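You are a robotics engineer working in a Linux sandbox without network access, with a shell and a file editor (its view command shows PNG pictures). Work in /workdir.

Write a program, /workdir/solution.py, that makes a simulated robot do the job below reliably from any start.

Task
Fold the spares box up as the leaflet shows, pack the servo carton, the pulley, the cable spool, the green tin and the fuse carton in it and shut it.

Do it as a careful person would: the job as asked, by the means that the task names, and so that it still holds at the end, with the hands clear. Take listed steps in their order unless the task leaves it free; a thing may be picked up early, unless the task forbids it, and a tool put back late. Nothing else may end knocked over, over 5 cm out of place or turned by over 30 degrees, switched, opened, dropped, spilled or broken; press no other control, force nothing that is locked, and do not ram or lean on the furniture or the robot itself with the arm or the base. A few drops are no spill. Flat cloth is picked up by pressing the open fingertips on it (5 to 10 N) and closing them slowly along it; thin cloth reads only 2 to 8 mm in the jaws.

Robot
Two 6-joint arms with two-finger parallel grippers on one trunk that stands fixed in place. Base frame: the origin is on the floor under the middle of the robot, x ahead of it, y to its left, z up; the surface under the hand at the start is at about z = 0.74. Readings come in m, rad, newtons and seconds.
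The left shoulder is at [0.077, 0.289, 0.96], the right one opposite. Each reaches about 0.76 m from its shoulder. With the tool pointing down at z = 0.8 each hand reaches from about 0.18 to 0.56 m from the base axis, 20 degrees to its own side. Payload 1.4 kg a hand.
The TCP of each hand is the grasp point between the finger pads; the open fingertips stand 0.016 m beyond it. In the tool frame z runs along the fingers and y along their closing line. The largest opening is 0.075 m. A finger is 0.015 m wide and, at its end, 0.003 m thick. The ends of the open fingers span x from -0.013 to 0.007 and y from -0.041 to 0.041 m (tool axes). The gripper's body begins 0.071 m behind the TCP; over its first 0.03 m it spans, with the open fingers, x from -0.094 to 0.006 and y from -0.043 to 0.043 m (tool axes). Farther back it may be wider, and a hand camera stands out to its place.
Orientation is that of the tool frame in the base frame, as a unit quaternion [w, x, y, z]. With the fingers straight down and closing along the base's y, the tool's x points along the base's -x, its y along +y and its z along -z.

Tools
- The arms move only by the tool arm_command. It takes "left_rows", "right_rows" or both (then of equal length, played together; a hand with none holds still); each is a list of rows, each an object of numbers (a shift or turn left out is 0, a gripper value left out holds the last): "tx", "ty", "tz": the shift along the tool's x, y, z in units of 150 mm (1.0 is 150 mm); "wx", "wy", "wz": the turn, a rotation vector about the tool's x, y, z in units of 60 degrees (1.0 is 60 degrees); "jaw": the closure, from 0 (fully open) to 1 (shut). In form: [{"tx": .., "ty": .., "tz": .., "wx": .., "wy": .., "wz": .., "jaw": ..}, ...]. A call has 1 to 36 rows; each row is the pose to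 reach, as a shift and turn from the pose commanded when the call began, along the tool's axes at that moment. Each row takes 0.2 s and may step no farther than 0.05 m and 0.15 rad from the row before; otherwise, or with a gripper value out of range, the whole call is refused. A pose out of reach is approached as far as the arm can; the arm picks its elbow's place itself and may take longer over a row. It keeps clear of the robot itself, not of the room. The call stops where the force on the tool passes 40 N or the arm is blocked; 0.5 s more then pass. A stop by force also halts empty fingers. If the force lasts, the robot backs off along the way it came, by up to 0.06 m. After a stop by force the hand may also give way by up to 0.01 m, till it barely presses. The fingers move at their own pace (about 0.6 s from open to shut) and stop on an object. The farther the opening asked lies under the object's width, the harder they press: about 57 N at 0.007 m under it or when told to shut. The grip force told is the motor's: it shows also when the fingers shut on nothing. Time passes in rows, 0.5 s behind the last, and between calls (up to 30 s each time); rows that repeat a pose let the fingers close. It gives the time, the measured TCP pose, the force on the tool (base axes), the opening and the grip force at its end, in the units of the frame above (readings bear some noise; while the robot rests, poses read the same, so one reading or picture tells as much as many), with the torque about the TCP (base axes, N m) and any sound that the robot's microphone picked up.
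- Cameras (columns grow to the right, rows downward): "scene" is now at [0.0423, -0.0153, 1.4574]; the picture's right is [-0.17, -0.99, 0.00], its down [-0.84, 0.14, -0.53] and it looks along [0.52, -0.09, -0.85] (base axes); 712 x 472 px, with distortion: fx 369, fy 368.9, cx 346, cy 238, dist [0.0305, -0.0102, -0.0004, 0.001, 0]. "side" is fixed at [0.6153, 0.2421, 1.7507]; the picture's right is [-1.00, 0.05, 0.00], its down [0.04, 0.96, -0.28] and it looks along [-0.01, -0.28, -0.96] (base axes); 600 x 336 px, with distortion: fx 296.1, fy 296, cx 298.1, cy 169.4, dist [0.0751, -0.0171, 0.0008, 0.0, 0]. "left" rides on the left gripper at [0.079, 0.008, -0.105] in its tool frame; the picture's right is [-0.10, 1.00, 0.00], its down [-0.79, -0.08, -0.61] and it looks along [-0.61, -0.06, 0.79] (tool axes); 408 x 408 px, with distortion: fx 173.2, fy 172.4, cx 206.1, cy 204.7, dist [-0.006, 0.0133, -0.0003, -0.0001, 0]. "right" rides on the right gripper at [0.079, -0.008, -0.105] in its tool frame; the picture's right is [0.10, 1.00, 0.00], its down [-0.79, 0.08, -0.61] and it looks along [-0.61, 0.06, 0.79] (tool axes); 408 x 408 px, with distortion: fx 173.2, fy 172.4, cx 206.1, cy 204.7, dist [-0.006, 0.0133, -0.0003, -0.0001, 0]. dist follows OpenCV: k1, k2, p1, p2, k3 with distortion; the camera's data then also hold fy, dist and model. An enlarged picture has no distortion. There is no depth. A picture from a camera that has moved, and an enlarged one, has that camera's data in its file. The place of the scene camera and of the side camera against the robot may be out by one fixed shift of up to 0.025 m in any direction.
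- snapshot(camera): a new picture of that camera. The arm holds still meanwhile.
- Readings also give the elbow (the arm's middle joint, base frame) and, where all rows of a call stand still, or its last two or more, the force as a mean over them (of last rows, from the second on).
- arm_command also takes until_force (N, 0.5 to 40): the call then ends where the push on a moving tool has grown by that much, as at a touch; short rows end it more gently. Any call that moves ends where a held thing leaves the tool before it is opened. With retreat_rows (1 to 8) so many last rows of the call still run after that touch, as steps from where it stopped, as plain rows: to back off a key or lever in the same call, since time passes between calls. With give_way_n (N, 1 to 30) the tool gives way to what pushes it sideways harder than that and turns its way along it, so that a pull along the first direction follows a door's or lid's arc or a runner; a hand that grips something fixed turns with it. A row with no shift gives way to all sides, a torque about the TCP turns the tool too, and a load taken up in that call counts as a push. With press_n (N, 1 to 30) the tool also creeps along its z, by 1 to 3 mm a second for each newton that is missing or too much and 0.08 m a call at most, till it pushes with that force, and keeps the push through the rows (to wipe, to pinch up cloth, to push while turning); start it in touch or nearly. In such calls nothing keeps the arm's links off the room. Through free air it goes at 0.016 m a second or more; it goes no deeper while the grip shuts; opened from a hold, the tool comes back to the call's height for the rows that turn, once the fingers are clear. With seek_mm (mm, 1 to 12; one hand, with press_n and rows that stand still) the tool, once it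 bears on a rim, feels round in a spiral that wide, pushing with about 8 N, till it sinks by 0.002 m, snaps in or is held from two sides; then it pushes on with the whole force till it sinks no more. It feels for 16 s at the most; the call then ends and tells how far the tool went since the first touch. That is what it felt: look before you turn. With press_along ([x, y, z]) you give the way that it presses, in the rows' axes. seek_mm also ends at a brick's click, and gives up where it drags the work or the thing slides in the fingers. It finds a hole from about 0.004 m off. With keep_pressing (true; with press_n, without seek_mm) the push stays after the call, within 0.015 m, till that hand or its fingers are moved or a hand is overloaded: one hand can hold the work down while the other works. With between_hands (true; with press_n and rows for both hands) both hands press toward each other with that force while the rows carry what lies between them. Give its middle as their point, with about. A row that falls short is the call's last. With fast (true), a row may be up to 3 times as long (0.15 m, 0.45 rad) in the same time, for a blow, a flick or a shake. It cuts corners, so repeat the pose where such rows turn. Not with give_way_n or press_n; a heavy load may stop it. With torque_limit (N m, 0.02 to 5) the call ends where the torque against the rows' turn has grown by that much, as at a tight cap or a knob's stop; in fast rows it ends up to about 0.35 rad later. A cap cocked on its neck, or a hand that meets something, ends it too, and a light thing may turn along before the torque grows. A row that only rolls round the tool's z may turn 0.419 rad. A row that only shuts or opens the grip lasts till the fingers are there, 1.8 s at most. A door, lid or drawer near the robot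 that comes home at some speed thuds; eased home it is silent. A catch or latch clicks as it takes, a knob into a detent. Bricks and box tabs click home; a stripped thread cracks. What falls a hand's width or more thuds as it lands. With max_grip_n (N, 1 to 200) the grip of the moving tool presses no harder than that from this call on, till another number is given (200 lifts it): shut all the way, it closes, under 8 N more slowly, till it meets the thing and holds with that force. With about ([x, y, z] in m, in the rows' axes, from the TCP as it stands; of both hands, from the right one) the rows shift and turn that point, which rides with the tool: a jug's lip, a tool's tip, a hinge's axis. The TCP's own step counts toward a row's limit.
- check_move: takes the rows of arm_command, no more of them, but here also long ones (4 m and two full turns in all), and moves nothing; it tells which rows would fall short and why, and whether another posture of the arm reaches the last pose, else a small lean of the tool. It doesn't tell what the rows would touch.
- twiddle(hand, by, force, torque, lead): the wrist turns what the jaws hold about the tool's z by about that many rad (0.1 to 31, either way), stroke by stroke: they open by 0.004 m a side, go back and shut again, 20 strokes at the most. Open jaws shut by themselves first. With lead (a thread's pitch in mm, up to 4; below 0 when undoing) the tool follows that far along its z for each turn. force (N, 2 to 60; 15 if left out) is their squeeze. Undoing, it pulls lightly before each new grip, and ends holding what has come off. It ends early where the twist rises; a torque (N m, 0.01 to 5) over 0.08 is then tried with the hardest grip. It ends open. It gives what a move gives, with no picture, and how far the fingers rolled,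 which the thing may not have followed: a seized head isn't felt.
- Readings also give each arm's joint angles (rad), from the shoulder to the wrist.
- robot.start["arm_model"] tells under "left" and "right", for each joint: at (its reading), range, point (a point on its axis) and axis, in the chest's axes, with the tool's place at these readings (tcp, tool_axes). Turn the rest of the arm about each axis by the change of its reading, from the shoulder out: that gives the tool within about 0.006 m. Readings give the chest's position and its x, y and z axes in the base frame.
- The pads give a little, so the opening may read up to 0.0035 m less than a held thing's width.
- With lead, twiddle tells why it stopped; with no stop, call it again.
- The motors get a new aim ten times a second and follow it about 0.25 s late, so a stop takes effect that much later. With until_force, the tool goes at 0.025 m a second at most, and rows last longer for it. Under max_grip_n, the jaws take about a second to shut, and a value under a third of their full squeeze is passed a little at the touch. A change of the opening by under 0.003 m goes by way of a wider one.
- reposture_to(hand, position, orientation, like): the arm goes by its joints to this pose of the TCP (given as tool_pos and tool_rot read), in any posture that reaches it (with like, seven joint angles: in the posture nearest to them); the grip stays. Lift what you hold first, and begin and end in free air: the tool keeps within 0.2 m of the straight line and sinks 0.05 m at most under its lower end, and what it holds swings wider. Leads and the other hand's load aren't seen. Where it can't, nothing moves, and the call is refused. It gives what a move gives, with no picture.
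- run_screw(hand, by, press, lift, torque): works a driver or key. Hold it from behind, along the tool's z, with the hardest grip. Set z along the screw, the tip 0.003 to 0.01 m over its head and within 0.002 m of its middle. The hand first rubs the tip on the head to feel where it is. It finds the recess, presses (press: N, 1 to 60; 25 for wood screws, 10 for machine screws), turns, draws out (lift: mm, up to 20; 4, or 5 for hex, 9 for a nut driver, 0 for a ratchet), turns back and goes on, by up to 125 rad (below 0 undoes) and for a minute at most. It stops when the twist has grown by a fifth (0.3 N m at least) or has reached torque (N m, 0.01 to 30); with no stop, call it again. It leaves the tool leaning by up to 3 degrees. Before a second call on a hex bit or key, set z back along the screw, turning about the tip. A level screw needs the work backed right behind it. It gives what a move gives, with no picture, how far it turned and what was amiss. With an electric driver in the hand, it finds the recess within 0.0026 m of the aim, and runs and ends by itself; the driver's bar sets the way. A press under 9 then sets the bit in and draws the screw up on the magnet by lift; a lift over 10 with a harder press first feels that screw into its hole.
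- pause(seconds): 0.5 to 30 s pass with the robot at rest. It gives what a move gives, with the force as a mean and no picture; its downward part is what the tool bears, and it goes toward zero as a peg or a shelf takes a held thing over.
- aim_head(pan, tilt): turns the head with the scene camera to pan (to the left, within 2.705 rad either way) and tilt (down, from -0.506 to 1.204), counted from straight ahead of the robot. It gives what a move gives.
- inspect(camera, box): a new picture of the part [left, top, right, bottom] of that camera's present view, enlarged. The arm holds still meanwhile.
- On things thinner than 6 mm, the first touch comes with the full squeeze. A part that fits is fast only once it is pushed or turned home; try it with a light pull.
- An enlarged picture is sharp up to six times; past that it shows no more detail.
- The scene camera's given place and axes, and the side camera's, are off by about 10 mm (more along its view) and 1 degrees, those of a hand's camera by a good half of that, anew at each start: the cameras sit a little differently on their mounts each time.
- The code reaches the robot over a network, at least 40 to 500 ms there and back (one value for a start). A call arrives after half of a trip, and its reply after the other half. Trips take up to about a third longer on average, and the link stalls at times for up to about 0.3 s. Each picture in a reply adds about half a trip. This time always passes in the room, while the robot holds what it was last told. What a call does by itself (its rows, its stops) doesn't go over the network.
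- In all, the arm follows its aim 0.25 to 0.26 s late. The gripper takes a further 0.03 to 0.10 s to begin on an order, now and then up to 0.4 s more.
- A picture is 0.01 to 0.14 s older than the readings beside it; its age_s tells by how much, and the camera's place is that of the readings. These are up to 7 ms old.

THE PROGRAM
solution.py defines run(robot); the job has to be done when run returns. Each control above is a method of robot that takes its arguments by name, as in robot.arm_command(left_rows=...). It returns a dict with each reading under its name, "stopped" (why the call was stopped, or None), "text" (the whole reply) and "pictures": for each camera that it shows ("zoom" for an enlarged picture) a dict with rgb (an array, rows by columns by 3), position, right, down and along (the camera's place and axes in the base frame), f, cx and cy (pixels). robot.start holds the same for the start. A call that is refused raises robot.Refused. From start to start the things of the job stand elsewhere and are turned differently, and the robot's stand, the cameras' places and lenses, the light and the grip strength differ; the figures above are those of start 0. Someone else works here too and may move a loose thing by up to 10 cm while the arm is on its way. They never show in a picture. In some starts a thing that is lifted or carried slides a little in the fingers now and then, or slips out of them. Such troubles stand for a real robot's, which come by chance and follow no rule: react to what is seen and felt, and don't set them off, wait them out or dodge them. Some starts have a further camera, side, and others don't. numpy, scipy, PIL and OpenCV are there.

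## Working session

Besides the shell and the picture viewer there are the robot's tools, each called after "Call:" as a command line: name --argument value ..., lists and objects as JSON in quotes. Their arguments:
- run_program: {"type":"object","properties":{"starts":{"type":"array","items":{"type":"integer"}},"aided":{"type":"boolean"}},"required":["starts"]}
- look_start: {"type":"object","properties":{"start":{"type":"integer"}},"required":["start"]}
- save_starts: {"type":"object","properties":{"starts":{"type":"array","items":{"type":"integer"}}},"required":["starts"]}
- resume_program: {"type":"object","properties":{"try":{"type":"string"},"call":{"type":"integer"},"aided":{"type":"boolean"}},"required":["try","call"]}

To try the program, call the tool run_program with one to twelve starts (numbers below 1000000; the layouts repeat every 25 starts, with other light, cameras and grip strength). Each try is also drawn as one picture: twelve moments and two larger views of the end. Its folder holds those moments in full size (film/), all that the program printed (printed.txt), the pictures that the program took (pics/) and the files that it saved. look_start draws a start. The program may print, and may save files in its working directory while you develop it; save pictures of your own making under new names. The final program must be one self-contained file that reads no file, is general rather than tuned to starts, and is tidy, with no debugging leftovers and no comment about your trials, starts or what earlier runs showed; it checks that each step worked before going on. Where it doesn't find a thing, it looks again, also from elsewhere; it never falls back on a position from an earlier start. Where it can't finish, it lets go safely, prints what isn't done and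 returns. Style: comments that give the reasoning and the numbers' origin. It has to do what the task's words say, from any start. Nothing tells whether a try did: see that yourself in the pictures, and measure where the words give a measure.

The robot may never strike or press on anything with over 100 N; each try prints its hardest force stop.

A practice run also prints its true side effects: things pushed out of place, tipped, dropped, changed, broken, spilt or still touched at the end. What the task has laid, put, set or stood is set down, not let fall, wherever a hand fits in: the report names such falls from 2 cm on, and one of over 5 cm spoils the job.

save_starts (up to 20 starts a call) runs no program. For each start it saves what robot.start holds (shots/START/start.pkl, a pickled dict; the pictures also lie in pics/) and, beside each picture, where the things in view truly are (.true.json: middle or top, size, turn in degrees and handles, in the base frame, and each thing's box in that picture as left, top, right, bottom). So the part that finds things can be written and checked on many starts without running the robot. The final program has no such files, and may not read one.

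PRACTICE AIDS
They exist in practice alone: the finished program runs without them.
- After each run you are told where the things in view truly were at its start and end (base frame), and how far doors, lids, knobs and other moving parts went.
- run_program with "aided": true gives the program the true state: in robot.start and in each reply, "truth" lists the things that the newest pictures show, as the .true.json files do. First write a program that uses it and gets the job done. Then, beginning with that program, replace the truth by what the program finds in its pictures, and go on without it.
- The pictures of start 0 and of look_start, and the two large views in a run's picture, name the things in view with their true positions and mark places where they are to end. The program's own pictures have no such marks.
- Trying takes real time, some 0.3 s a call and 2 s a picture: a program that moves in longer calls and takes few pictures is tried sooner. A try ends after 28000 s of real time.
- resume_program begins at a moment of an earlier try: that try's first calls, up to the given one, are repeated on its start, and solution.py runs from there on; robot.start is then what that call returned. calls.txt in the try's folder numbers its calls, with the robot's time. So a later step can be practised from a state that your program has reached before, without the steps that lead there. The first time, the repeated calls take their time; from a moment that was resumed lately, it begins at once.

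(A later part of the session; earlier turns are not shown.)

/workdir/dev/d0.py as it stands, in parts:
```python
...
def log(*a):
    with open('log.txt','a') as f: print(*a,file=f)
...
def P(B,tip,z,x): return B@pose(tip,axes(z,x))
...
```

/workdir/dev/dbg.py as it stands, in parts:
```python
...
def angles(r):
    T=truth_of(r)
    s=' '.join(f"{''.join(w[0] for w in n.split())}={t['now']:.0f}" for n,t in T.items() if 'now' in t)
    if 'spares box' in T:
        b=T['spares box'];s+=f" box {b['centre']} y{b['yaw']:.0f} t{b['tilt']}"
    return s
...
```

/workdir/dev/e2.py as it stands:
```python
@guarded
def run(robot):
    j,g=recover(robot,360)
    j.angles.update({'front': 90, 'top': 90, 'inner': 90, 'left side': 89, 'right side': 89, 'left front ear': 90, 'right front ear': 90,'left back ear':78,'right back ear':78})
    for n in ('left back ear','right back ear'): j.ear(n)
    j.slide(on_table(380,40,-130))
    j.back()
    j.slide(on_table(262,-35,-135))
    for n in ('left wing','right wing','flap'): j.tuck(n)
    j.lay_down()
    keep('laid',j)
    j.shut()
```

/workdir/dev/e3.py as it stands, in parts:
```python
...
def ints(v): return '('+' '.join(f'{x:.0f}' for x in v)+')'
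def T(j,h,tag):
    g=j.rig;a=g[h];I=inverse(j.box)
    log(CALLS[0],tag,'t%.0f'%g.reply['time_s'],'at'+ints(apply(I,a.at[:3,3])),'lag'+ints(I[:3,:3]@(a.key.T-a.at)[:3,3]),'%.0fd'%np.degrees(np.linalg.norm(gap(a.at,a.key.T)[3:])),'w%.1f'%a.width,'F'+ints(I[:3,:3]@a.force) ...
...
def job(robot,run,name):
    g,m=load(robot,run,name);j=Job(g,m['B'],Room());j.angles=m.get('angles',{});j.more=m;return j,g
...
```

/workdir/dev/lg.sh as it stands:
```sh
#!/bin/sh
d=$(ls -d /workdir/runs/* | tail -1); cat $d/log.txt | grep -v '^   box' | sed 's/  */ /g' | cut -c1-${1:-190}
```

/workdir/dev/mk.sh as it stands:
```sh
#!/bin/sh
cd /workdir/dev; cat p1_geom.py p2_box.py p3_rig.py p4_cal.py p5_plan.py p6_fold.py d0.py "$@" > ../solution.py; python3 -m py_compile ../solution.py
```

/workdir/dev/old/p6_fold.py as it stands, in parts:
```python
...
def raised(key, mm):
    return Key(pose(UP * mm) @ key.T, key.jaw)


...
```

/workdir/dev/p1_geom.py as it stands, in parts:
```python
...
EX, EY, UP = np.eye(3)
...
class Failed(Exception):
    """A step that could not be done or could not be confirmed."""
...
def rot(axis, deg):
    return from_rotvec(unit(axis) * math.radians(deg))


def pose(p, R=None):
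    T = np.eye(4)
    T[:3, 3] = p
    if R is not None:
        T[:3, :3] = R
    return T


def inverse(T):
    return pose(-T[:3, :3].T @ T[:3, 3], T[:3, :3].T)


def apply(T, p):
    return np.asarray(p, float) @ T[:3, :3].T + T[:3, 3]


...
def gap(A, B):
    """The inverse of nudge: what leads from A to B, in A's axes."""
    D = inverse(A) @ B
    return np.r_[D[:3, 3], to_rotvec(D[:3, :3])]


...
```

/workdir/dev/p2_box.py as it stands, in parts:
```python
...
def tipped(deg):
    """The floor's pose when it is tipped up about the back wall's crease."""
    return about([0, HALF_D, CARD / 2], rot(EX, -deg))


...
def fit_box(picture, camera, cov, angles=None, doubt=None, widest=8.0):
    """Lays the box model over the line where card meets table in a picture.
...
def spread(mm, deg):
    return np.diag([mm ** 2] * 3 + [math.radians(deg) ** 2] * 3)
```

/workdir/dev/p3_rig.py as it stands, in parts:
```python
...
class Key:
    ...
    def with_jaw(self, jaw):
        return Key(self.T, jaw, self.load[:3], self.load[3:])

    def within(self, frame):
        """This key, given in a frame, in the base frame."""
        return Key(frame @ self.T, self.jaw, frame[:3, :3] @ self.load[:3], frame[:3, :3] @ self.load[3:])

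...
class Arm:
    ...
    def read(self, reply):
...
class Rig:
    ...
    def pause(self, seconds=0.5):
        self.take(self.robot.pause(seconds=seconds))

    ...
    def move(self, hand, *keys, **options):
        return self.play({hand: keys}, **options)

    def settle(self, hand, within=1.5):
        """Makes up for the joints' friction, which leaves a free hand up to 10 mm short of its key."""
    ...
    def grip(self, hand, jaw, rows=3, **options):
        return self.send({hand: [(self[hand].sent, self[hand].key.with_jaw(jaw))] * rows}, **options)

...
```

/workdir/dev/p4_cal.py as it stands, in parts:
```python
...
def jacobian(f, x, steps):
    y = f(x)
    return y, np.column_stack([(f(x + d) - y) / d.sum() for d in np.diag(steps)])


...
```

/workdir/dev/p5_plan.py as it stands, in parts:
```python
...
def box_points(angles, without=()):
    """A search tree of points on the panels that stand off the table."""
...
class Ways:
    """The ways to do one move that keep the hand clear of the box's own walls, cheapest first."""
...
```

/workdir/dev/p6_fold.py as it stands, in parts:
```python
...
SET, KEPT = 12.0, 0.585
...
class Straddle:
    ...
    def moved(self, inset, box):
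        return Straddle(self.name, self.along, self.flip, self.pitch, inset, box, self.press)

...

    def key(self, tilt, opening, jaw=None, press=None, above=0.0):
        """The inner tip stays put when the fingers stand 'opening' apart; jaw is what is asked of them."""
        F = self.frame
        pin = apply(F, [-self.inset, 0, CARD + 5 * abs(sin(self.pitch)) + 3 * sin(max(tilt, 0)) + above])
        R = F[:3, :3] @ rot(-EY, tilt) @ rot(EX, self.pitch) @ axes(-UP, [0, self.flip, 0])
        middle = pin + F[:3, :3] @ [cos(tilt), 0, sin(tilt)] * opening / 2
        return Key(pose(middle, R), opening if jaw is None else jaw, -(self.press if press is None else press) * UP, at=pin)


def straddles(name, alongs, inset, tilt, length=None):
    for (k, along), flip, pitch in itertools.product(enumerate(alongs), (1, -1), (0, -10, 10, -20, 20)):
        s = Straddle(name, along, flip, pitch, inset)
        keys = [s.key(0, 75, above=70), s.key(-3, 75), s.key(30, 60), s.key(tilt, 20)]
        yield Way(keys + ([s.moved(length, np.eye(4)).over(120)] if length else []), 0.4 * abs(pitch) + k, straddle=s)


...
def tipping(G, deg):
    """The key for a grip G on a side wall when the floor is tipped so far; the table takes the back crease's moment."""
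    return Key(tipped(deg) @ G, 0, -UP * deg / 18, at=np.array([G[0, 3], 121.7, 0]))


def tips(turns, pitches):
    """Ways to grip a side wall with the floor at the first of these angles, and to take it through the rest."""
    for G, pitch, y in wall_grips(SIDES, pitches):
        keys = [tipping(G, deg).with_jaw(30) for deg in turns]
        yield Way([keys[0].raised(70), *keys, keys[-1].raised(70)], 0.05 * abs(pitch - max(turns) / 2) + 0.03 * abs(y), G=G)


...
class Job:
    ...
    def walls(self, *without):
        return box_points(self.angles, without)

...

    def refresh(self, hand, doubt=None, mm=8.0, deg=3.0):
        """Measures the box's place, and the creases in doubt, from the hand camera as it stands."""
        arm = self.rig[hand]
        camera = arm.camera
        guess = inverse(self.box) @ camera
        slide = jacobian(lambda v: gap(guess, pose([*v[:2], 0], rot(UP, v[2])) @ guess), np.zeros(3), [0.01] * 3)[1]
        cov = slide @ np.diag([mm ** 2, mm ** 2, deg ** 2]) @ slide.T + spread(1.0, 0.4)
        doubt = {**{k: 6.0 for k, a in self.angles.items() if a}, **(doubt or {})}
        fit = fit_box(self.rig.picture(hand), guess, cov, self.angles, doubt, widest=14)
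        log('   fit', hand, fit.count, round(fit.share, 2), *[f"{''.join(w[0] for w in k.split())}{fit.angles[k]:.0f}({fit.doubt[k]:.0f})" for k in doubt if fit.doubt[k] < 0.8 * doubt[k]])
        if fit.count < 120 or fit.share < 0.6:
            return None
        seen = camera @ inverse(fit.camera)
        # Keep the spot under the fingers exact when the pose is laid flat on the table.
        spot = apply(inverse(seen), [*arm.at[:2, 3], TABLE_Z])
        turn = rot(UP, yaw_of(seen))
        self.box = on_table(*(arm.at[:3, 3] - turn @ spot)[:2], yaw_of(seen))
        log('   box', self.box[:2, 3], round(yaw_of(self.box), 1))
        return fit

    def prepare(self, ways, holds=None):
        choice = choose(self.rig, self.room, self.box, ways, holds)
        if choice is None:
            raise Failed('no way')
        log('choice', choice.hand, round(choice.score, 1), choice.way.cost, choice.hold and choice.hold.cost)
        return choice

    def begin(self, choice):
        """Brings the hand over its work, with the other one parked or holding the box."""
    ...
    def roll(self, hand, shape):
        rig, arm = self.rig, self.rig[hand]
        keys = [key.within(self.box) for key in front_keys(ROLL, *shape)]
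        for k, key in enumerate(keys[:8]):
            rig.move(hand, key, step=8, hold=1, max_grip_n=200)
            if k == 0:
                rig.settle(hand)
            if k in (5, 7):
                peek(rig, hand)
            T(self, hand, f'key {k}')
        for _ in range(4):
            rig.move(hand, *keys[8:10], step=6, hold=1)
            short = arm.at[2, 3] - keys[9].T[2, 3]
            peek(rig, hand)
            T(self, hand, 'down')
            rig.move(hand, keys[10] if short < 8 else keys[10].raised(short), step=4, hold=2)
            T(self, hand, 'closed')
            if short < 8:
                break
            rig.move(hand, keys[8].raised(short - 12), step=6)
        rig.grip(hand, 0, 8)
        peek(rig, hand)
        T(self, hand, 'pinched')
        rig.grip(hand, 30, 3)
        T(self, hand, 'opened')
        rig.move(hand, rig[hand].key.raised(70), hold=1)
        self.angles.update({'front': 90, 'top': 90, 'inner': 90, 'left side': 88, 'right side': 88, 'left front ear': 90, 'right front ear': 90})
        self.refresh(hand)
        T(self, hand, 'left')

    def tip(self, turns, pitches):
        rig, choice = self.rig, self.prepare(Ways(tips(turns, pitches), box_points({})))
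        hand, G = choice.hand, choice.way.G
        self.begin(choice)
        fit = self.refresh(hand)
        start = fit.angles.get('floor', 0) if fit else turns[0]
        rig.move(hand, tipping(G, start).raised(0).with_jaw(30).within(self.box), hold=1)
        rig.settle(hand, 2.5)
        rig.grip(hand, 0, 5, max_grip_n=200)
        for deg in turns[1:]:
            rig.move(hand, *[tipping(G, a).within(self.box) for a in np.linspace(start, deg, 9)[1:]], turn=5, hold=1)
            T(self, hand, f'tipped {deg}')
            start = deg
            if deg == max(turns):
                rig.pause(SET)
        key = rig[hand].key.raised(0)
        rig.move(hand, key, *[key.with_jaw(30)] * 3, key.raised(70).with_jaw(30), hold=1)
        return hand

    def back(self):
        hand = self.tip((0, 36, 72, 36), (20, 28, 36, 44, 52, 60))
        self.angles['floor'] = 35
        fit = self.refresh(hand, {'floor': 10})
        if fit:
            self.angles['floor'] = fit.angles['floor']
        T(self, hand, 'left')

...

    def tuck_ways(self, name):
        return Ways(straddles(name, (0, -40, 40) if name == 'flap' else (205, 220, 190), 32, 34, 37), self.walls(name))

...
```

```bash
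cd /workdir/dev; python3 - <<'EOF'
s=open('p6_fold.py').read()
old=s[s.index("        rig.grip(hand, 0, 5, max_grip_n=200)\n        for deg in turns[1:]:"):s.index("        key = rig[hand].key.raised(0)\n        rig.move(hand, key, *[key.with_jaw(30)] * 3")]
new='''        rig.grip(hand, 0, 9, max_grip_n=200)
        for deg in turns[1:]:
            for _ in range(2):
                rig.move(hand, *[tipping(G, a).within(self.box) for a in np.linspace(start, deg, 9)[1:]], turn=5, hold=1)
                T(self, hand, f'tipped {deg}')
                self.angles['floor'] = start = deg
                fit = self.refresh(hand, {'floor': 10}) if deg else None
                if fit is None or fit.angles['floor'] > deg - 5:
                    break
                start = fit.angles['floor']
                G = tipped(-start) @ inverse(self.box) @ rig[hand].at
            if deg == max(turns):
                rig.pause(SET)
'''
s=s.replace(old,new).replace("(0, 36, 72, 36), (20","(0, 38, 76, 38), (20")
open('p6_fold.py','w').write(s)
EOF
./mk.sh e3.py e2.py
```

```text
(no output)
```

Call:
resume_program --try "041_start16" --call 360 --aided true

```text
start 16: the program ran to its end; ended at 961 s after 46 calls; force stops 0; side effects: spares box right side is still touched; picture: runs/046_start16/film.png
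truly, at the start (base frame, m): spares box middle [0.343, 0.111, 0.741], turned -84.0 degrees; servo carton middle [0.406, 0.399, 0.757], turned 139.0 degrees; spares box inside top [0.345, 0.112, 0.743], turned -84.0 degrees; pulley middle [0.334, 0.469, 0.756], turned 139.0 degrees; cable spool middle [0.473, 0.474, 0.756], turned 139.0 degrees; green tin middle [0.412, 0.559, 0.756], turned 139.0 degrees; fuse carton middle [0.526, 0.551, 0.755], turned 139.0 degrees; spares box right front ear middle [0.257, -0.033, 0.741], turned to -0.0 degrees (shut 90.0, open 0.0); spares box front wall middle [0.244, 0.1, 0.741], turned to -0.0 degrees (shut 90.0, open 0.0); spares box wall top middle [0.219, 0.098, 0.741], turned to -0.0 degrees (shut 90.0, open 0.0); spares box inner wall middle [0.193, 0.095, 0.741], turned to -0.0 degrees (shut 90.0, open 0.0); spares box right side middle [0.358, -0.022, 0.741], turned to 0.0 degrees (shut 90.0, open 0.0); spares tray middle [0.432, 0.503, 0.746], turned 139.0 degrees; spares box left side middle [0.328, 0.245, 0.741], turned to 0.0 degrees (shut 90.0, open 0.0); spares box right back ear middle [0.456, -0.011, 0.741], turned to 0.0 degrees (shut 90.0, open 0.0); spares box back wall middle [0.442, 0.122, 0.741], turned to -0.0 degrees (shut 90.0, open 0.0)
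truly, at the end (base frame, m): spares box middle [0.419, 0.01, 0.79], turned -129.0 degrees; servo carton middle [0.406, 0.399, 0.757], turned 139.0 degrees; spares box inside top [0.421, 0.009, 0.791], turned -129.0 degrees; pulley middle [0.334, 0.469, 0.756], turned 139.0 degrees; cable spool middle [0.473, 0.474, 0.756], turned 139.0 degrees; green tin middle [0.412, 0.559, 0.756], turned 139.0 degrees; fuse carton middle [0.526, 0.551, 0.755], turned 139.0 degrees; spares box right side middle [0.36, -0.085, 0.808], turned to 90.1 degrees (shut 90.0, open 0.0); spares box right back ear middle [0.419, -0.101, 0.766], turned to 96.0 degrees (shut 90.0, open 0.0); spares box right front ear middle [0.332, -0.026, 0.853], turned to 89.6 degrees (shut 90.0, open 0.0); spares box back wall middle [0.484, -0.042, 0.743], turned to 33.8 degrees (shut 90.0, open 0.0); spares box inner wall middle [0.387, 0.036, 0.851], turned to 90.0 degrees (shut 90.0, open 0.0); spares box wall top middle [0.395, 0.03, 0.871], turned to 89.0 degrees (shut 90.0, open 0.0); spares box right lid wing middle [0.482, -0.2, 0.742], turned to 0.2 degrees (shut 90.0, open 0.0); spares box front wall middle [0.382, 0.04, 0.855], turned to 89.3 degrees (shut 90.0, open 0.0); spares box lid middle [0.557, -0.101, 0.741], turned to 3.4 degrees (shut 90.0, open 0.0)
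truly, parts that move: spares box right front ear turns from 90 (shut) to 0 (open) degrees: -0 at the start, -0 to 89.6 on the way, 89.6 at the end; spares box front wall turns from 90 (shut) to 0 (open) degrees: -0 at the start, -0 to 89.3 on the way, 89.3 at the end; spares box wall top turns from 90 (shut) to 0 (open) degrees: -0 at the start, -0 to 89.1 on the way, 89 at the end; spares box inner wall turns from 90 (shut) to 0 (open) degrees: -0 at the start, -0 to 90 on the way, 90 at the end; spares box right side turns from 90 (shut) to 0 (open) degrees: 0 at the start, 0 to 90.1 on the way, 90.1 at the end; spares box left side turns from 90 (shut) to 0 (open) degrees: 0 at the start, 0 to 89.3 on the way, 89.3 at the end; spares box right back ear turns from 90 (shut) to 0 (open) degrees: 0 at the start, 0 to 168.2 on the way, 96 at the end; spares box back wall turns from 90 (shut) to 0 (open) degrees: -0 at the start, -0.1 to 33.8 on the way, 33.8 at the end
```

```bash
cd /workdir/dev; ./lg.sh 220 | tail -n +18 | head -16;./lg.sh 220 | grep -v ' fit' | tail -n +22
```

```text
 fit left 644 0.82 t93(3) f89(1) ls89(0) rs89(1) rbe95(1)
397 slid t943 at(-111 -3 85) lag(-0 2 5) 1d w30.0 F(-0 -1 -1) lfe=90 iw=90 box (389 37 742 -129 0) 
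choice right 24.0 0.9999999999999999 None
 fit right 436 0.86 ls91(1) lbe90(1) rs89(1)
403 tipped 38 t958 at(115 49 41) lag(-4 3 4) 1d w2.0 F(0 -1 1) bw=7 box (406 20 746 -129 3) 
 fit right 559 0.93 t99(3) f91(1) ls95(2) lbe90(1) rs87(0) f4(1)
405 tipped 38 t960 at(110 54 66) lag(1 2 -3) 0d w1.9 F(3 -2 4) rfe=90 bw=34 l=3 box (419 10 790 -129 37) 
 fit right 715 0.98 t100(2) f85(1) ls97(4) lbe86(5) rs87(0) f41(1)
 File "solution.py", line 1663, in run
 j.back()
 File "solution.py", line 1480, in back
 hand = self.tip((0, 38, 76, 38), (20, 28, 36, 44, 52, 60))
 File "solution.py", line 1465, in tip
 rig.move(hand, *[tipping(G, a).within(self.box) for a in np.linspace(start, deg, 9)[1:]], turn=5, hold=1)
 File "solution.py", line 651, in move
 return self.play({hand: keys}, **options)
 rig.move(hand, *[tipping(G, a).within(self.box) for a in np.linspace(start, deg, 9)[1:]], turn=5, hold=1)
 File "solution.py", line 651, in move
 return self.play({hand: keys}, **options)
 File "solution.py", line 619, in play
 ends = {h: (rows[h][-1][0], self[h].order(key)) for h, key in goals.items()}
 File "solution.py", line 577, in order
 raise Failed(f'the {self.hand} arm cannot reach {np.round(key.T[:3, 3])}')
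<run_path>.Failed: the right arm cannot reach [ 384. -109. 806.]
```

```bash
cd /workdir/dev; python3 - <<'EOF'
s=open('p6_fold.py').read()
old=s[s.index("    def refresh(self"):s.index("        if fit.count < 120")]
new='''    def refresh(self, hand, doubt=None, mm=8.0, deg=3.0, guesses=({},)):
        """Measures the box's place, and the creases in doubt, from the hand camera as it stands."""
        arm = self.rig[hand]
        camera, picture = arm.camera, self.rig.picture(hand)
        guess = inverse(self.box) @ camera
        slide = jacobian(lambda v: gap(guess, pose([*v[:2], 0], rot(UP, v[2])) @ guess), np.zeros(3), [0.01] * 3)[1]
        cov = slide @ np.diag([mm ** 2, mm ** 2, deg ** 2]) @ slide.T + spread(1.0, 0.4)
        doubt = {**{k: 6.0 for k, a in self.angles.items() if a and a != 90}, **(doubt or {})}
        fit = max((fit_box(picture, guess, cov, {**self.angles, **more}, doubt, widest=14) for more in guesses), key=lambda fit: fit.count)
        log('   fit', hand, fit.count, round(fit.share, 2), *[f"{''.join(w[0] for w in k.split())}{fit.angles[k]:.0f}({fit.doubt[k]:.0f})" for k in doubt if fit.doubt[k] < 0.8 * doubt[k]])
'''
s=s.replace(old,new)
old=s[s.index("    def tip(self"):s.index("    def tuck_ways")]
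new='''    def measure_back(self, hand, rest):
        """Finds out whether the tray stands tipped or the lid is in the air, and at what angle."""
        guesses = [{'floor': a, 'back': 0} for a in (rest, rest + 8)] + [{'floor': 0, 'back': a} for a in (rest, rest / 2, 0)]
        fit = self.refresh(hand, {'floor': 8, 'back': 8}, guesses=guesses)
        if fit:
            bend = max(fit.angles['floor'] + fit.angles['back'], 0)
            self.angles.update({'floor': bend, 'back': 0} if fit.angles['floor'] > 12 else {'floor': 0, 'back': bend})

    def tip(self, turns, pitches):
        """Takes the tray through these angles by a side wall. It may turn in the pinch; then it is put back."""
        rig, choice = self.rig, self.prepare(Ways(tips(turns, pitches), box_points({})))
        hand, G = choice.hand, choice.way.G
        self.begin(choice)
        self.refresh(hand)
        rig.move(hand, tipping(G, turns[0]).raised(0).with_jaw(30).within(self.box), hold=1)
        rig.settle(hand, 2.5)
        rig.grip(hand, 0, 6, max_grip_n=200)
        for start, deg in zip(turns, turns[1:]):
            rig.move(hand, *[tipping(G, a).within(self.box) for a in np.linspace(start, deg, 9)[1:]], turn=5, hold=1)
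            T(self, hand, f'tipped {deg}')
            self.angles.update({'floor': deg, 'back': 0})
            if deg == max(turns):
                rig.pause(SET)
            elif deg > start:
                fit = self.refresh(hand, {'floor': 10}, guesses=[{'floor': deg * part} for part in (1, 0.6, 0.2)])
                if fit and fit.angles['floor'] < deg - 8:
                    rig.move(hand, *[tipping(G, a).within(self.box) for a in np.linspace(deg, deg - fit.angles['floor'], 4)], turn=5)
                    break
        key = rig[hand].key.raised(0)
        rig.move(hand, key, *[key.with_jaw(30)] * 3, key.raised(70).with_jaw(30), hold=1)
        self.measure_back(hand, 33)
        T(self, hand, 'left')

    def back(self):
        for _ in range(5):
            self.tip((0, 38, 76, 40), (20, 28, 36, 44, 52, 60))
            if self.angles['floor']:
                return
        raise Failed('the back wall would not stay bent')

    def lay_down(self):
        for _ in range(3):
            self.tip((self.angles['floor'], 0), (0, 15, 30, 45))
            if not self.angles['floor']:
                return
        raise Failed('the box would not stand level')

'''
s=s.replace(old,new).replace("'left side': 88, 'right side': 88, 'left front","'left side': 90, 'right side': 90, 'left front")
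open('p6_fold.py','w').write(s)
EOF
sed -i "s/'left side': 89, 'right side': 89/'left side': 90, 'right side': 90/" e2.py
./mk.sh e3.py e2.py
```

```text
(no output)
```

Call:
resume_program --try "041_start16" --call 360 --aided true

```text
start 16: the program ran to its end; ended at 1253 s after 196 calls; force stops 2, the hardest at 40 N; side effects: none; picture: runs/047_start16/film.png
truly, at the start (base frame, m): spares box middle [0.343, 0.111, 0.741], turned -84.0 degrees; servo carton middle [0.406, 0.399, 0.757], turned 139.0 degrees; spares box inside top [0.345, 0.112, 0.743], turned -84.0 degrees; pulley middle [0.334, 0.469, 0.756], turned 139.0 degrees; cable spool middle [0.473, 0.474, 0.756], turned 139.0 degrees; green tin middle [0.412, 0.559, 0.756], turned 139.0 degrees; fuse carton middle [0.526, 0.551, 0.755], turned 139.0 degrees; spares box right front ear middle [0.257, -0.033, 0.741], turned to -0.0 degrees (shut 90.0, open 0.0); spares box front wall middle [0.244, 0.1, 0.741], turned to -0.0 degrees (shut 90.0, open 0.0); spares box wall top middle [0.219, 0.098, 0.741], turned to -0.0 degrees (shut 90.0, open 0.0); spares box inner wall middle [0.193, 0.095, 0.741], turned to -0.0 degrees (shut 90.0, open 0.0); spares box right side middle [0.358, -0.022, 0.741], turned to 0.0 degrees (shut 90.0, open 0.0); spares tray middle [0.432, 0.503, 0.746], turned 139.0 degrees; spares box left side middle [0.328, 0.245, 0.741], turned to 0.0 degrees (shut 90.0, open 0.0); spares box right back ear middle [0.456, -0.011, 0.741], turned to 0.0 degrees (shut 90.0, open 0.0); spares box back wall middle [0.442, 0.122, 0.741], turned to -0.0 degrees (shut 90.0, open 0.0)
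truly, at the end (base frame, m): spares box middle [0.291, -0.035, 0.782], turned -141.0 degrees; servo carton middle [0.406, 0.399, 0.757], turned 139.0 degrees; spares box inside top [0.292, -0.037, 0.782], turned -141.0 degrees; pulley middle [0.334, 0.469, 0.756], turned 139.0 degrees; cable spool middle [0.473, 0.474, 0.756], turned 139.0 degrees; green tin middle [0.412, 0.559, 0.756], turned 139.0 degrees; fuse carton middle [0.526, 0.551, 0.755], turned 139.0 degrees; spares box right lid wing middle [0.312, -0.257, 0.742], turned to 0.7 degrees (shut 90.0, open 0.0); spares box right back ear middle [0.271, -0.147, 0.763], turned to 92.2 degrees (shut 90.0, open 0.0); spares box lid middle [0.406, -0.176, 0.742], turned to -0.1 degrees (shut 90.0, open 0.0); spares box lid flap middle [0.463, -0.245, 0.742], turned to 0.4 degrees (shut 90.0, open 0.0); spares box back wall middle [0.346, -0.103, 0.742], turned to 32.1 degrees (shut 90.0, open 0.0); spares box right side middle [0.212, -0.116, 0.801], turned to 90.0 degrees (shut 90.0, open 0.0); spares box left lid wing middle [0.488, -0.112, 0.758], turned to 103.1 degrees (shut 90.0, open 0.0); spares box left back ear middle [0.403, -0.037, 0.763], turned to 92.7 degrees (shut 90.0, open 0.0); yellow duster middle [0.542, -0.394, 0.756]
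truly, parts that move: spares box right front ear turns from 90 (shut) to 0 (open) degrees: -0 at the start, -0 to -0 on the way, -0 at the end; spares box front wall turns from 90 (shut) to 0 (open) degrees: -0 at the start, -0 to 89.3 on the way, 89.3 at the end; spares box wall top turns from 90 (shut) to 0 (open) degrees: -0 at the start, -0 to 89.1 on the way, 88.9 at the end; spares box inner wall turns from 90 (shut) to 0 (open) degrees: -0 at the start, -0 to 90.1 on the way, 90.1 at the end; spares box right side turns from 90 (shut) to 0 (open) degrees: 0 at the start, 0 to 90.3 on the way, 90 at the end; spares box left side turns from 90 (shut) to 0 (open) degrees: 0 at the start, 0 to 90.5 on the way, 90.3 at the end; spares box right back ear turns from 90 (shut) to 0 (open) degrees: 0 at the start, 0 to 169 on the way, 92.2 at the end; spares box back wall turns from 90 (shut) to 0 (open) degrees: -0 at the start, -0.1 to 76.3 on the way, 32.1 at the end
```

```bash
cd /workdir/dev; ./lg.sh 220 | grep -v ' fit' | tail -n +13
```

```text
398 slid t942 at(-112 -2 86) lag(-0 3 4) 1d w30.1 F(0 -0 -0) lfe=90 iw=90 box (389 37 742 -129 0) 
choice right 24.0 0.9999999999999999 None
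405 tipped 38 t956 at(113 50 46) lag(-1 1 -1) 0d w2.1 F(1 -2 3) bw=33 l=4 box (402 24 792 -129 37) 
407 tipped 76 t959 at(113 77 51) lag(-1 6 -0) 1d w2.1 F(0 -2 5) bw=76 l=0 box (437 -4 816 -130 76) 
409 tipped 40 t974 at(112 49 44) lag(-0 4 1) 2d w2.1 F(-2 1 3) bw=41 box (407 21 792 -130 41) 
411 left t977 at(113 53 110) lag(-4 0 6) 1d w30.2 F(0 -0 -1) bw=35 box (404 23 786 -130 35) 
choice left 22.0 3.0 None
420 slid t996 at(-109 19 125) lag(2 1 5) 1d w30.0 F(-0 -0 -0) box (285 -44 785 -134 35) 
choice right 22.6 0.0 None
left wing 205 1 0
 rest 0 
 engaged [-17.7 -1.6 1.2] [42. -1.4 -2.2] 59.8 68.5
426 stroke 66 t1010 at(-110 208 9) lag(4 -3 5) 1d w48.6 F(-2 0 18) 
 rest 0 
 engaged [-18.9 -2.3 1.2] [41.4 -2.1 -2.1] 60.4 68.5
432 stroke 66 t1021 at(-110 208 10) lag(4 -3 4) 1d w49.9 F(-2 0 17) 
 rest 0 
 engaged [-18.5 -2. 1.1] [41.8 -1.6 -2.2] 60.3 68.5
438 stroke 66 t1032 at(-110 208 10) lag(3 -3 4) 1d w50.2 F(-0 1 15) bw=33 box (285 -42 784 -135 33) 
 rest 0 
 engaged [-19.4 -2.1 1.1] [40.4 -1.6 -2.2] 59.9 68.5
444 stroke 66 t1043 at(-110 208 10) lag(4 -3 4) 1d w53.7 F(-0 1 18) llw=7 
 rest 7 
450 stroke 58 t1054 at(-98 206 14) lag(-2 -1 5) 1d w48.9 F(-1 0 17) llw=23 
 rest 23 
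456 stroke 48 t1069 at(-106 209 20) lag(0 0 0) 0d w37.2 F(0 1 -1) llw=36 box (286 -44 783 -137 33) stopped in row 6 (right hand): the arm was blocked (hand on something 
 rest 36 
462 stroke 35 t1084 at(-87 205 13) lag(4 0 1) 1d w43.7 F(-6 -1 13) llw=88 box (286 -46 783 -138 33) 
 rest 55 llw=56 box (287 -50 784 -141 34)
469 over 165 t1110 at(-67 201 4) lag(-14 4 2) 3d w17.8 F(-0 0 20) llw=172 
 rest 106 llw=103
choice right 23.4 0.0 None
right wing 205 -1 0
 rest 1 
477 stopped t1120 at(112 205 7) lag(0 0 0) 0d w75.1 F(-0 -0 3) stopped in row 3 (right hand): the force on the tool passed its limit 
 rest 1 
 engaged [43.9 0.7 2.1] [-16.6 0.6 4.3] 60.5 68.5
483 stroke 65 t1130 at(112 205 13) lag(-6 0 1) 1d w48.8 F(2 -0 15) 
 rest 1 box (288 -48 784 -141 34)
488 stopped t1136 at(111 206 7) lag(0 0 0) 0d w74.7 F(-0 -0 1) stopped in row 3 (right hand): the force on the tool passed its limit 
 rest 1 
 engaged [42.6 0.6 2.2] [-16.6 0.6 4.7] 59.3 68.5
494 stroke 65 t1146 at(114 206 13) lag(-8 -1 1) 1d w48.6 F(2 -1 15) 
 rest 1 
 engaged [43.4 -0.5 2.3] [-17.1 -0.4 4.7] 60.6 68.5
500 stroke 65 t1156 at(114 205 14) lag(-8 0 0) 1d w49.7 F(2 1 12) 
 rest 1 box (289 -46 783 -141 33)
 engaged [43.3 -0.3 2.2] [-16.2 -0.2 4.6] 59.6 68.5
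506 stroke 65 t1166 at(114 205 13) lag(-8 0 1) 1d w47.6 F(1 -0 12) box (287 -47 783 -141 33) 
 rest 2 box (289 -45 783 -141 33)
 engaged [42.9 1.3 2.4] [-16.9 1.4 4.7] 59.8 68.5
512 stroke 65 t1176 at(113 205 13) lag(-7 -0 1) 1d w49.2 F(2 0 13) box (288 -47 783 -141 33) 
 rest 2 box (289 -44 783 -141 33)
 engaged [42.8 -0.1 2.4] [-17.8 0.1 4.7] 60.6 68.5
518 stroke 65 t1186 at(113 205 14) lag(-7 0 0) 1d w49.5 F(1 -1 13) box (288 -46 783 -141 33) 
 rest 2 box (289 -44 783 -141 33)
 engaged [43.2 1.5 2.5] [-17.3 1.5 4.9] 60.6 68.5
524 stroke 65 t1197 at(113 206 13) lag(-7 -1 1) 1d w48.4 F(0 1 14) 
 rest 2 box (289 -42 783 -141 33)
 engaged [42.1 0.6 2.3] [-17.8 0.5 4.6] 60.0 68.5
530 stroke 65 t1207 at(113 205 13) lag(-7 -0 1) 1d w48.7 F(2 0 13) 
 rest 1 
 engaged [42.4 0.4 2.5] [-17.2 0.3 5.1] 59.7 68.5
536 stroke 65 t1218 at(113 205 14) lag(-7 0 0) 1d w49.3 F(1 1 14) 
 rest 1 box (290 -40 782 -141 32)
 engaged [42.4 1. 2.2] [-18.1 1. 4.7] 60.6 68.5
542 stroke 65 t1229 at(111 205 14) lag(-5 -0 0) 1d w49.2 F(-0 1 14) 
 rest 2 box (290 -38 782 -141 32)
 engaged [42.8 0.6 2.6] [-16.8 0.7 5.1] 59.7 68.5
548 stroke 65 t1240 at(113 205 14) lag(-7 0 0) 2d w47.5 F(0 0 13) 
 rest 2 box (291 -36 782 -141 32)
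 engaged [42.9 0.1 2.4] [-17.1 -0. 4.7] 60.0 68.5
554 stroke 65 t1250 at(113 205 14) lag(-7 -0 0) 1d w49.1 F(-1 1 14) 
Traceback (most recent call last):
 File "solution.py", line 1658, in run
 try: f(robot)
 File "solution.py", line 1670, in run
 for n in ('left wing','right wing','flap'): j.tuck(n)
 File "solution.py", line 1505, in tuck
 self.crease(name, self.tuck_ways(name), 35.2 if name == 'flap' else 36.2, 76, 165)
 File "solution.py", line 1352, in crease
 raise Failed(f'the {name} would not fold')
<run_path>.Failed: the right wing would not fold
```

```bash
cd /workdir/dev; cat > e2.py <<'EOF'
def trial(j,hand,s,length,v):
    g=j.rig;arm=g[hand];reach=s.inset+length;p=20
    tips=lambda:' '.join('(%.1f %.1f)'%tuple(P[[0,2]]) for P in sorted([apply(inverse(s.frame)@arm.at,[0,k*arm.width/2,0]) for k in(-1,1)],key=lambda P:P[0]))+' w%.1f'%arm.width
    g.move(hand,s.key(-3,75,press=0,above=20))
    d0,p0,g0,seat=v
    st=g.move(hand,s.key(d0,75,press=0,above=8),s.key(d0,75,press=0),*[s.key(d0,75,press=p0)]*2,*[s.key(d0,reach,reach-(2 if g0>8 else 5),press=p0)]*4,step=14,max_grip_n=g0)
    a=tips()
    st=st or g.move(hand,s.key(d0,reach,reach-5,press=p/1.5),*[s.key(seat,reach,reach-5,press=p)]*3)
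    b=tips()
    st=st or g.move(hand,*[s.key(seat,reach,reach-9,press=p)]*2,max_grip_n=11)
    c=tips()
    st=st or g.move(hand,*[s.key(t,reach,reach-9,press=p) for t in(-2,1,4,7,7,7)])
    log(v,'OK ' if arm.width>reach-5 and not st else 'bad',a,'|',b,'|',c,'|',tips(),(st or '')[:40])
    g.move(hand,s.key(0,reach,reach-9,press=8),s.key(-2,75,press=4),s.key(-2,75,press=0,above=3),s.key(0,75,press=0,above=70),hold=1)
@guarded
def run(robot):
    j,g=job(robot,9,'cal');j.box=j.more['B']
    for name,al,ins,L in(('left side',(0,),24,45),('right side',(0,),24,45),('right wing',(205,220,190),32,36.2),('left wing',(205,220,190),32,36.2)):
        try: c=j.prepare(Ways(straddles(name,al,ins,34),j.walls(name)))
        except Failed: continue
        h,s=c.hand,c.way.straddle;log(name,h,s.flip,s.pitch);j.begin(c)
        for rep in range(2):
            for v in((-3,6,11,-3),(-2,6,4,-5),(-3,10,4,-5),(-3.8,14,11,-3.8)):
                j.refresh(h);s=s.moved(68.5-L,j.box);trial(j,h,s,L,v)
EOF
./mk.sh e3.py e2.py
```

```text
(no output)
```

Call:
resume_program --try "009_start16" --call 39 --aided false

```text
start 16: the program ran to its end; ended at 497 s after 227 calls; force stops 2, the hardest at 40 N; side effects: none; picture: runs/048_start16/film.png
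truly, at the start (base frame, m): spares box middle [0.343, 0.111, 0.741], turned -84.0 degrees; servo carton middle [0.406, 0.399, 0.757], turned 139.0 degrees; spares box inside top [0.345, 0.112, 0.743], turned -84.0 degrees; pulley middle [0.334, 0.469, 0.756], turned 139.0 degrees; cable spool middle [0.473, 0.474, 0.756], turned 139.0 degrees; green tin middle [0.412, 0.559, 0.756], turned 139.0 degrees; fuse carton middle [0.526, 0.551, 0.755], turned 139.0 degrees; spares box right front ear middle [0.257, -0.033, 0.741], turned to -0.0 degrees (shut 90.0, open 0.0); spares box front wall middle [0.244, 0.1, 0.741], turned to -0.0 degrees (shut 90.0, open 0.0); spares box wall top middle [0.219, 0.098, 0.741], turned to -0.0 degrees (shut 90.0, open 0.0); spares box inner wall middle [0.193, 0.095, 0.741], turned to -0.0 degrees (shut 90.0, open 0.0); spares box right side middle [0.358, -0.022, 0.741], turned to 0.0 degrees (shut 90.0, open 0.0); spares tray middle [0.432, 0.503, 0.746], turned 139.0 degrees; spares box left side middle [0.328, 0.245, 0.741], turned to 0.0 degrees (shut 90.0, open 0.0); spares box right back ear middle [0.456, -0.011, 0.741], turned to 0.0 degrees (shut 90.0, open 0.0); spares box back wall middle [0.442, 0.122, 0.741], turned to -0.0 degrees (shut 90.0, open 0.0)
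truly, at the end (base frame, m): spares box middle [0.343, 0.112, 0.742], turned -84.0 degrees; servo carton middle [0.406, 0.399, 0.757], turned 139.0 degrees; spares box inside top [0.345, 0.112, 0.743], turned -84.0 degrees; pulley middle [0.334, 0.469, 0.756], turned 139.0 degrees; cable spool middle [0.473, 0.474, 0.756], turned 139.0 degrees; fuse carton middle [0.526, 0.551, 0.755], turned 139.0 degrees; spares box left lid wing middle [0.526, 0.255, 0.742], turned to 2.0 degrees (shut 90.0, open 0.0); spares box left back ear middle [0.428, 0.255, 0.742], turned to 0.1 degrees (shut 90.0, open 0.0); spares box lid middle [0.535, 0.131, 0.742], turned to 0.1 degrees (shut 90.0, open 0.0); spares box back wall middle [0.442, 0.122, 0.742], turned to -0.1 degrees (shut 90.0, open 0.0); spares box lid flap middle [0.624, 0.14, 0.742], turned to 0.3 degrees (shut 90.0, open 0.0); spares box left side middle [0.329, 0.245, 0.742], turned to 0.7 degrees (shut 90.0, open 0.0); spares box right lid wing middle [0.551, 0.008, 0.742], turned to 0.5 degrees (shut 90.0, open 0.0); spares box right back ear middle [0.454, -0.012, 0.742], turned to 0.3 degrees (shut 90.0, open 0.0); spares tray middle [0.432, 0.503, 0.746], turned 139.0 degrees; spares box left front ear middle [0.228, 0.235, 0.742], turned to 0.1 degrees (shut 90.0, open 0.0)
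truly, parts that move: spares box right front ear turns from 90 (shut) to 0 (open) degrees: -0 at the start, -0 to 0.2 on the way, 0.1 at the end; spares box front wall turns from 90 (shut) to 0 (open) degrees: -0 at the start, -0 to 0.2 on the way, 0.1 at the end; spares box wall top turns from 90 (shut) to 0 (open) degrees: -0 at the start, -0 to -0 on the way, 0 at the end; spares box inner wall turns from 90 (shut) to 0 (open) degrees: -0 at the start, -0 to -0 on the way, 0 at the end; spares box right side turns from 90 (shut) to 0 (open) degrees: 0 at the start, 0 to 14.6 on the way, 0.1 at the end; spares box left side turns from 90 (shut) to 0 (open) degrees: 0 at the start, 0 to 13.4 on the way, 0.7 at the end; spares box right back ear turns from 90 (shut) to 0 (open) degrees: 0 at the start, 0 to 0.3 on the way, 0.3 at the end; spares box back wall turns from 90 (shut) to 0 (open) degrees: -0 at the start, -0.2 to 0.1 on the way, -0.1 at the end
```

```bash
cd /workdir/dev; ./lg.sh 220 | grep -v ' fit'
```

```text
choice left 17.3 0.0 None
left side left 1 0
(-3, 6, 11, -3) bad (-24.8 6.7) (45.8 2.2) w70.8 | (-18.0 3.3) (46.4 1.0) w64.5 | (-17.0 3.2) (45.4 1.0) w62.5 | (-18.4 3.8) (43.2 9.7) w61.9 
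(-2, 6, 4, -5) bad (-19.2 5.2) (46.7 2.6) w66.0 | (-11.7 3.6) (49.3 1.0) w61.1 | (-11.2 3.5) (49.0 1.1) w60.3 | (-13.8 3.8) (45.5 10.5) w59.7 
(-3, 10, 4, -5) bad (-18.8 4.8) (47.1 1.9) w66.0 | (-14.3 3.3) (49.4 1.1) w63.8 | (-11.5 3.4) (48.6 1.0) w60.2 | (-14.1 4.0) (45.2 10.9) w59.7 
(-3.8, 14, 11, -3.8) bad (-27.0 10.3) (47.1 3.5) w74.5 | (-27.0 10.3) (47.1 3.5) w74.5 | (-27.0 10.3) (47.1 3.5) w74.5 | (-27.0 10.3) (47.1 3.5) w74.5 stopped in row 3 (left hand): the force 
(-3, 6, 11, -3) bad (-19.4 5.4) (47.2 2.8) w66.6 | (-17.8 4.0) (46.8 2.0) w64.6 | (-17.1 3.9) (46.8 1.8) w63.9 | (-18.6 4.2) (44.2 11.1) w63.2 
(-2, 6, 4, -5) bad (-20.7 5.1) (46.6 2.7) w67.4 | (-17.5 3.7) (49.1 1.5) w66.7 | (-13.6 3.6) (49.0 1.4) w62.7 | (-16.5 3.9) (45.1 11.6) w62.1 
(-3, 10, 4, -5) bad (-18.9 4.5) (50.2 2.2) w69.1 | (-15.3 3.6) (51.2 1.4) w66.6 | (-14.0 3.7) (50.0 1.5) w64.1 | (-16.5 4.1) (46.3 11.8) w63.2 
(-3.8, 14, 11, -3.8) OK (-19.3 4.4) (48.8 2.2) w68.1 | (-17.7 3.8) (48.8 1.8) w66.5 | (-17.7 3.8) (48.8 1.8) w66.5 | (-19.6 4.1) (45.6 11.8) w65.6 
choice left 17.8 0.0 None
right side left -1 0
(-3, 6, 11, -3) bad (-18.6 3.8) (49.6 1.2) w68.3 | (-21.7 2.0) (46.5 -1.0) w68.3 | (-20.1 1.9) (43.7 -0.9) w63.8 | (-21.7 2.2) (40.9 8.9) w63.0 
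(-2, 6, 4, -5) bad (-21.7 3.8) (45.4 1.4) w67.1 | (-14.9 1.9) (46.4 -1.2) w61.4 | (-15.7 2.1) (46.5 -0.9) w62.3 | (-17.3 2.4) (43.0 10.0) w60.8 
(-3, 10, 4, -5) bad (-21.8 5.4) (53.0 2.3) w74.9 | (-21.8 5.4) (53.0 2.3) w74.9 | (-21.8 5.4) (53.0 2.3) w74.9 | (-21.8 5.4) (53.0 2.3) w74.9 stopped in row 4 (left hand): the force 
(-3.8, 14, 11, -3.8) OK (-19.3 2.2) (48.8 -0.6) w68.1 | (-21.4 1.7) (44.1 -1.2) w65.5 | (-21.1 1.7) (44.4 -1.2) w65.6 | (-22.9 2.5) (41.2 9.2) w64.4 
(-3, 6, 11, -3) bad (-18.1 3.9) (48.5 1.2) w66.6 | (-16.8 1.7) (47.4 -1.0) w64.3 | (-16.8 1.7) (47.5 -1.0) w64.3 | (-18.2 2.1) (44.6 9.6) w63.3 
(-2, 6, 4, -5) bad (-21.1 3.9) (45.3 1.4) w66.5 | (-16.4 2.1) (46.6 -1.5) w63.1 | (-13.4 1.7) (46.7 -1.2) w60.2 | (-15.5 2.2) (43.7 9.2) w59.6 
(-3, 10, 4, -5) bad (-20.6 3.2) (46.2 0.6) w66.9 | (-16.1 1.6) (46.9 -1.4) w63.1 | (-13.2 1.8) (46.9 -1.2) w60.2 | (-15.5 2.4) (43.4 10.1) w59.4 
(-3.8, 14, 11, -3.8) bad (-19.2 2.9) (48.1 -0.1) w67.3 | (-19.7 1.7) (45.5 -1.1) w65.3 | (-17.9 1.9) (45.1 -0.9) w63.1 | (-20.1 2.1) (41.9 9.3) w62.4 
choice left 6.6 10.0 None
right wing left -1 20
(-3, 6, 11, -3) bad (-31.3 3.7) (37.4 1.0) w68.8 | (-27.6 -0.9) (38.4 -3.2) w66.0 | (-27.6 -0.9) (38.4 -3.2) w66.0 | (-29.1 -0.4) (30.3 6.4) w59.8 
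(-2, 6, 4, -5) bad (-33.0 2.9) (36.8 0.6) w69.9 | (-25.0 -0.6) (40.7 -3.2) w65.7 | (-23.1 -0.8) (40.6 -3.3) w63.8 | (-27.3 -0.2) (32.7 7.2) w60.4 
(-3, 10, 4, -5) bad (-31.0 1.7) (38.8 -0.8) w69.8 | (-25.4 -0.8) (40.6 -3.3) w66.1 | (-23.4 -0.9) (40.4 -3.2) w63.8 | (-26.2 -0.3) (33.6 7.2) w60.2 
(-3.8, 14, 11, -3.8) bad (-28.6 0.7) (39.3 -1.8) w67.9 | (-26.5 -1.0) (38.7 -3.3) w65.3 | (-25.1 -1.0) (38.4 -3.2) w63.6 | (-27.5 -0.5) (32.6 6.7) w60.5 
(-3, 6, 11, -3) bad (-30.4 3.8) (38.0 1.0) w68.5 | (-27.5 -0.9) (37.4 -3.1) w65.0 | (-26.7 -0.9) (37.1 -2.8) w63.8 | (-28.4 -0.5) (31.0 6.6) w59.8 
(-2, 6, 4, -5) bad (-28.6 3.2) (35.5 1.1) w64.1 | (-24.9 -0.7) (38.7 -3.3) w63.7 | (-23.1 -0.8) (38.3 -3.4) w61.4 | (-28.0 -0.6) (31.8 6.6) w60.2 
(-3, 10, 4, -5) bad (-31.4 1.9) (38.4 -0.7) w69.8 | (-23.6 -0.8) (40.5 -3.4) w64.1 | (-21.8 -1.0) (40.4 -3.4) w62.3 | (-26.3 -0.6) (32.8 6.9) w59.6 
(-3.8, 14, 11, -3.8) bad (-27.9 1.1) (40.3 -1.4) w68.2 | (-28.2 -0.6) (39.5 -3.4) w67.7 | (-23.9 -1.0) (38.1 -3.3) w62.0 | (-27.8 -0.7) (31.5 5.8) w59.7 
choice left 9.2 6.0 None
left wing left 1 -10
(-3, 6, 11, -3) bad (-29.4 4.8) (42.1 2.1) w71.5 | (-25.5 1.1) (39.1 -0.6) w64.6 | (-24.5 1.1) (37.8 -0.6) w62.3 | (-27.7 1.0) (34.1 7.5) w62.1 
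(-2, 6, 4, -5) bad (-28.6 3.9) (37.9 2.0) w66.5 | (-25.4 0.8) (41.1 -1.1) w66.5 | (-21.2 0.8) (40.4 -1.1) w61.7 | (-24.3 1.1) (35.0 8.5) w59.8 
(-3, 10, 4, -5) bad (-26.3 2.9) (39.9 1.2) w66.2 | (-24.8 0.8) (41.3 -1.0) w66.1 | (-21.8 0.8) (41.1 -1.1) w62.9 | (-25.7 1.0) (36.0 8.0) w62.1 
(-3.8, 14, 11, -3.8) bad (-26.3 2.0) (41.8 0.1) w68.1 | (-23.4 0.8) (42.1 -1.0) w65.5 | (-23.3 0.7) (42.0 -1.0) w65.4 | (-24.8 1.0) (34.3 8.3) w59.5 
(-3, 6, 11, -3) bad (-28.8 3.8) (38.4 1.5) w67.3 | (-26.3 0.7) (39.1 -1.0) w65.4 | (-25.0 0.8) (38.2 -1.0) w63.2 | (-26.3 1.1) (33.5 7.9) w60.2 
(-2, 6, 4, -5) bad (-28.0 4.0) (38.4 2.1) w66.4 | (-23.0 0.7) (41.0 -1.2) w64.0 | (-21.2 0.5) (40.3 -1.2) w61.6 | (-25.0 0.7) (35.4 7.6) w60.8 
(-3, 10, 4, -5) bad (-27.1 3.0) (39.7 1.0) w66.8 | (-23.9 0.5) (40.1 -1.4) w64.0 | (-20.2 1.0) (39.8 -1.2) w60.1 | (-23.4 1.1) (35.6 8.6) w59.4 
(-3.8, 14, 11, -3.8) bad (-26.0 2.2) (41.4 0.1) w67.4 | (-22.4 0.4) (42.2 -1.2) w64.6 | (-22.3 0.5) (41.0 -1.1) w63.3 | (-25.3 0.9) (36.8 8.6) w62.6 
```

```bash
cd /workdir/dev; python3 - <<'EOF'
s=open('p6_fold.py').read()
s=s.replace("def key(self, tilt, opening, jaw=None, press=None, above=0.0):","def key(self, tilt, opening, jaw=None, press=None, above=0.0, shove=0.0):")
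s=s.replace("-(self.press if press is None else press) * UP, at=pin)","-(self.press if press is None else press) * UP - shove * F[:3, 0], at=pin)")
open('p6_fold.py','w').write(s)
EOF
cat > e2.py <<'EOF'
def trial(j,hand,s,length,v):
    g=j.rig;arm=g[hand];reach=s.inset+length
    tips=lambda:' '.join('%.0f'%P[0] for P in sorted([apply(inverse(s.frame)@arm.at,[0,k*arm.width/2,0]) for k in(-1,1)],key=lambda P:P[0]))+' w%.1f'%arm.width
    g.move(hand,s.key(-3,75,press=0,above=20))
    d0,p,L,G=v
    st=g.move(hand,s.key(d0,75,press=0,above=8),s.key(d0,75,press=0),*[s.key(d0,75,press=6)]*2,*[s.key(d0,reach,reach-2,press=6)]*4,
       s.key(d0,reach,reach-2,press=p/1.5,shove=L/3),*[s.key(d0,reach,reach-2,press=p,shove=L)]*2,*[s.key(d0,reach,reach-14,press=p,shove=L)]*3,step=14,max_grip_n=G)
    c=tips();w=arm.width
    st=st or g.move(hand,*[s.key(t,reach,reach-14,press=p,shove=L) for t in(-1,2,5,7.5,7.5,7.5)])
    e=tips();ok=arm.width>reach-12 and not st;B=j.box
    g.move(hand,s.key(0,reach,reach-9,press=p),s.key(-2,75,press=8),s.key(-2,75,press=4),s.key(-2,75,press=0,above=3),s.key(0,75,press=0,above=70),hold=1)
    j.refresh(hand)
    log(v,'OK ' if ok else 'bad',c,'|',e,'moved',ints(apply(inverse(s.frame)@j.box@inverse(B)@s.frame,[0,0,0])[:2]),(st or '')[:40])
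@guarded
def run(robot):
    j,g=job(robot,9,'cal');j.box=j.more['B']
    for name,al,ins,L in(('right wing',(205,220,190),32,36.2),('left wing',(205,220,190),32,36.2),('right side',(0,),24,45)):
        try: c=j.prepare(Ways(straddles(name,al,ins,34),j.walls(name)))
        except Failed: continue
        h,s=c.hand,c.way.straddle;log(name,h,s.flip,s.pitch);j.begin(c);j.refresh(h)
        for rep in range(2):
            for v in((-3,20,0,11),(-3,20,5,13),(-3,20,9,15),(-3.8,20,7,14),(-3,24,8,17)):
                s=s.moved(68.5-L,j.box)
                try: trial(j,h,s,L,v)
                except Failed as e: log(v,e);g.move(h,s.key(0,75,press=0,above=70),hold=1)
EOF
./mk.sh e3.py e2.py
```

```text
(no output)
```

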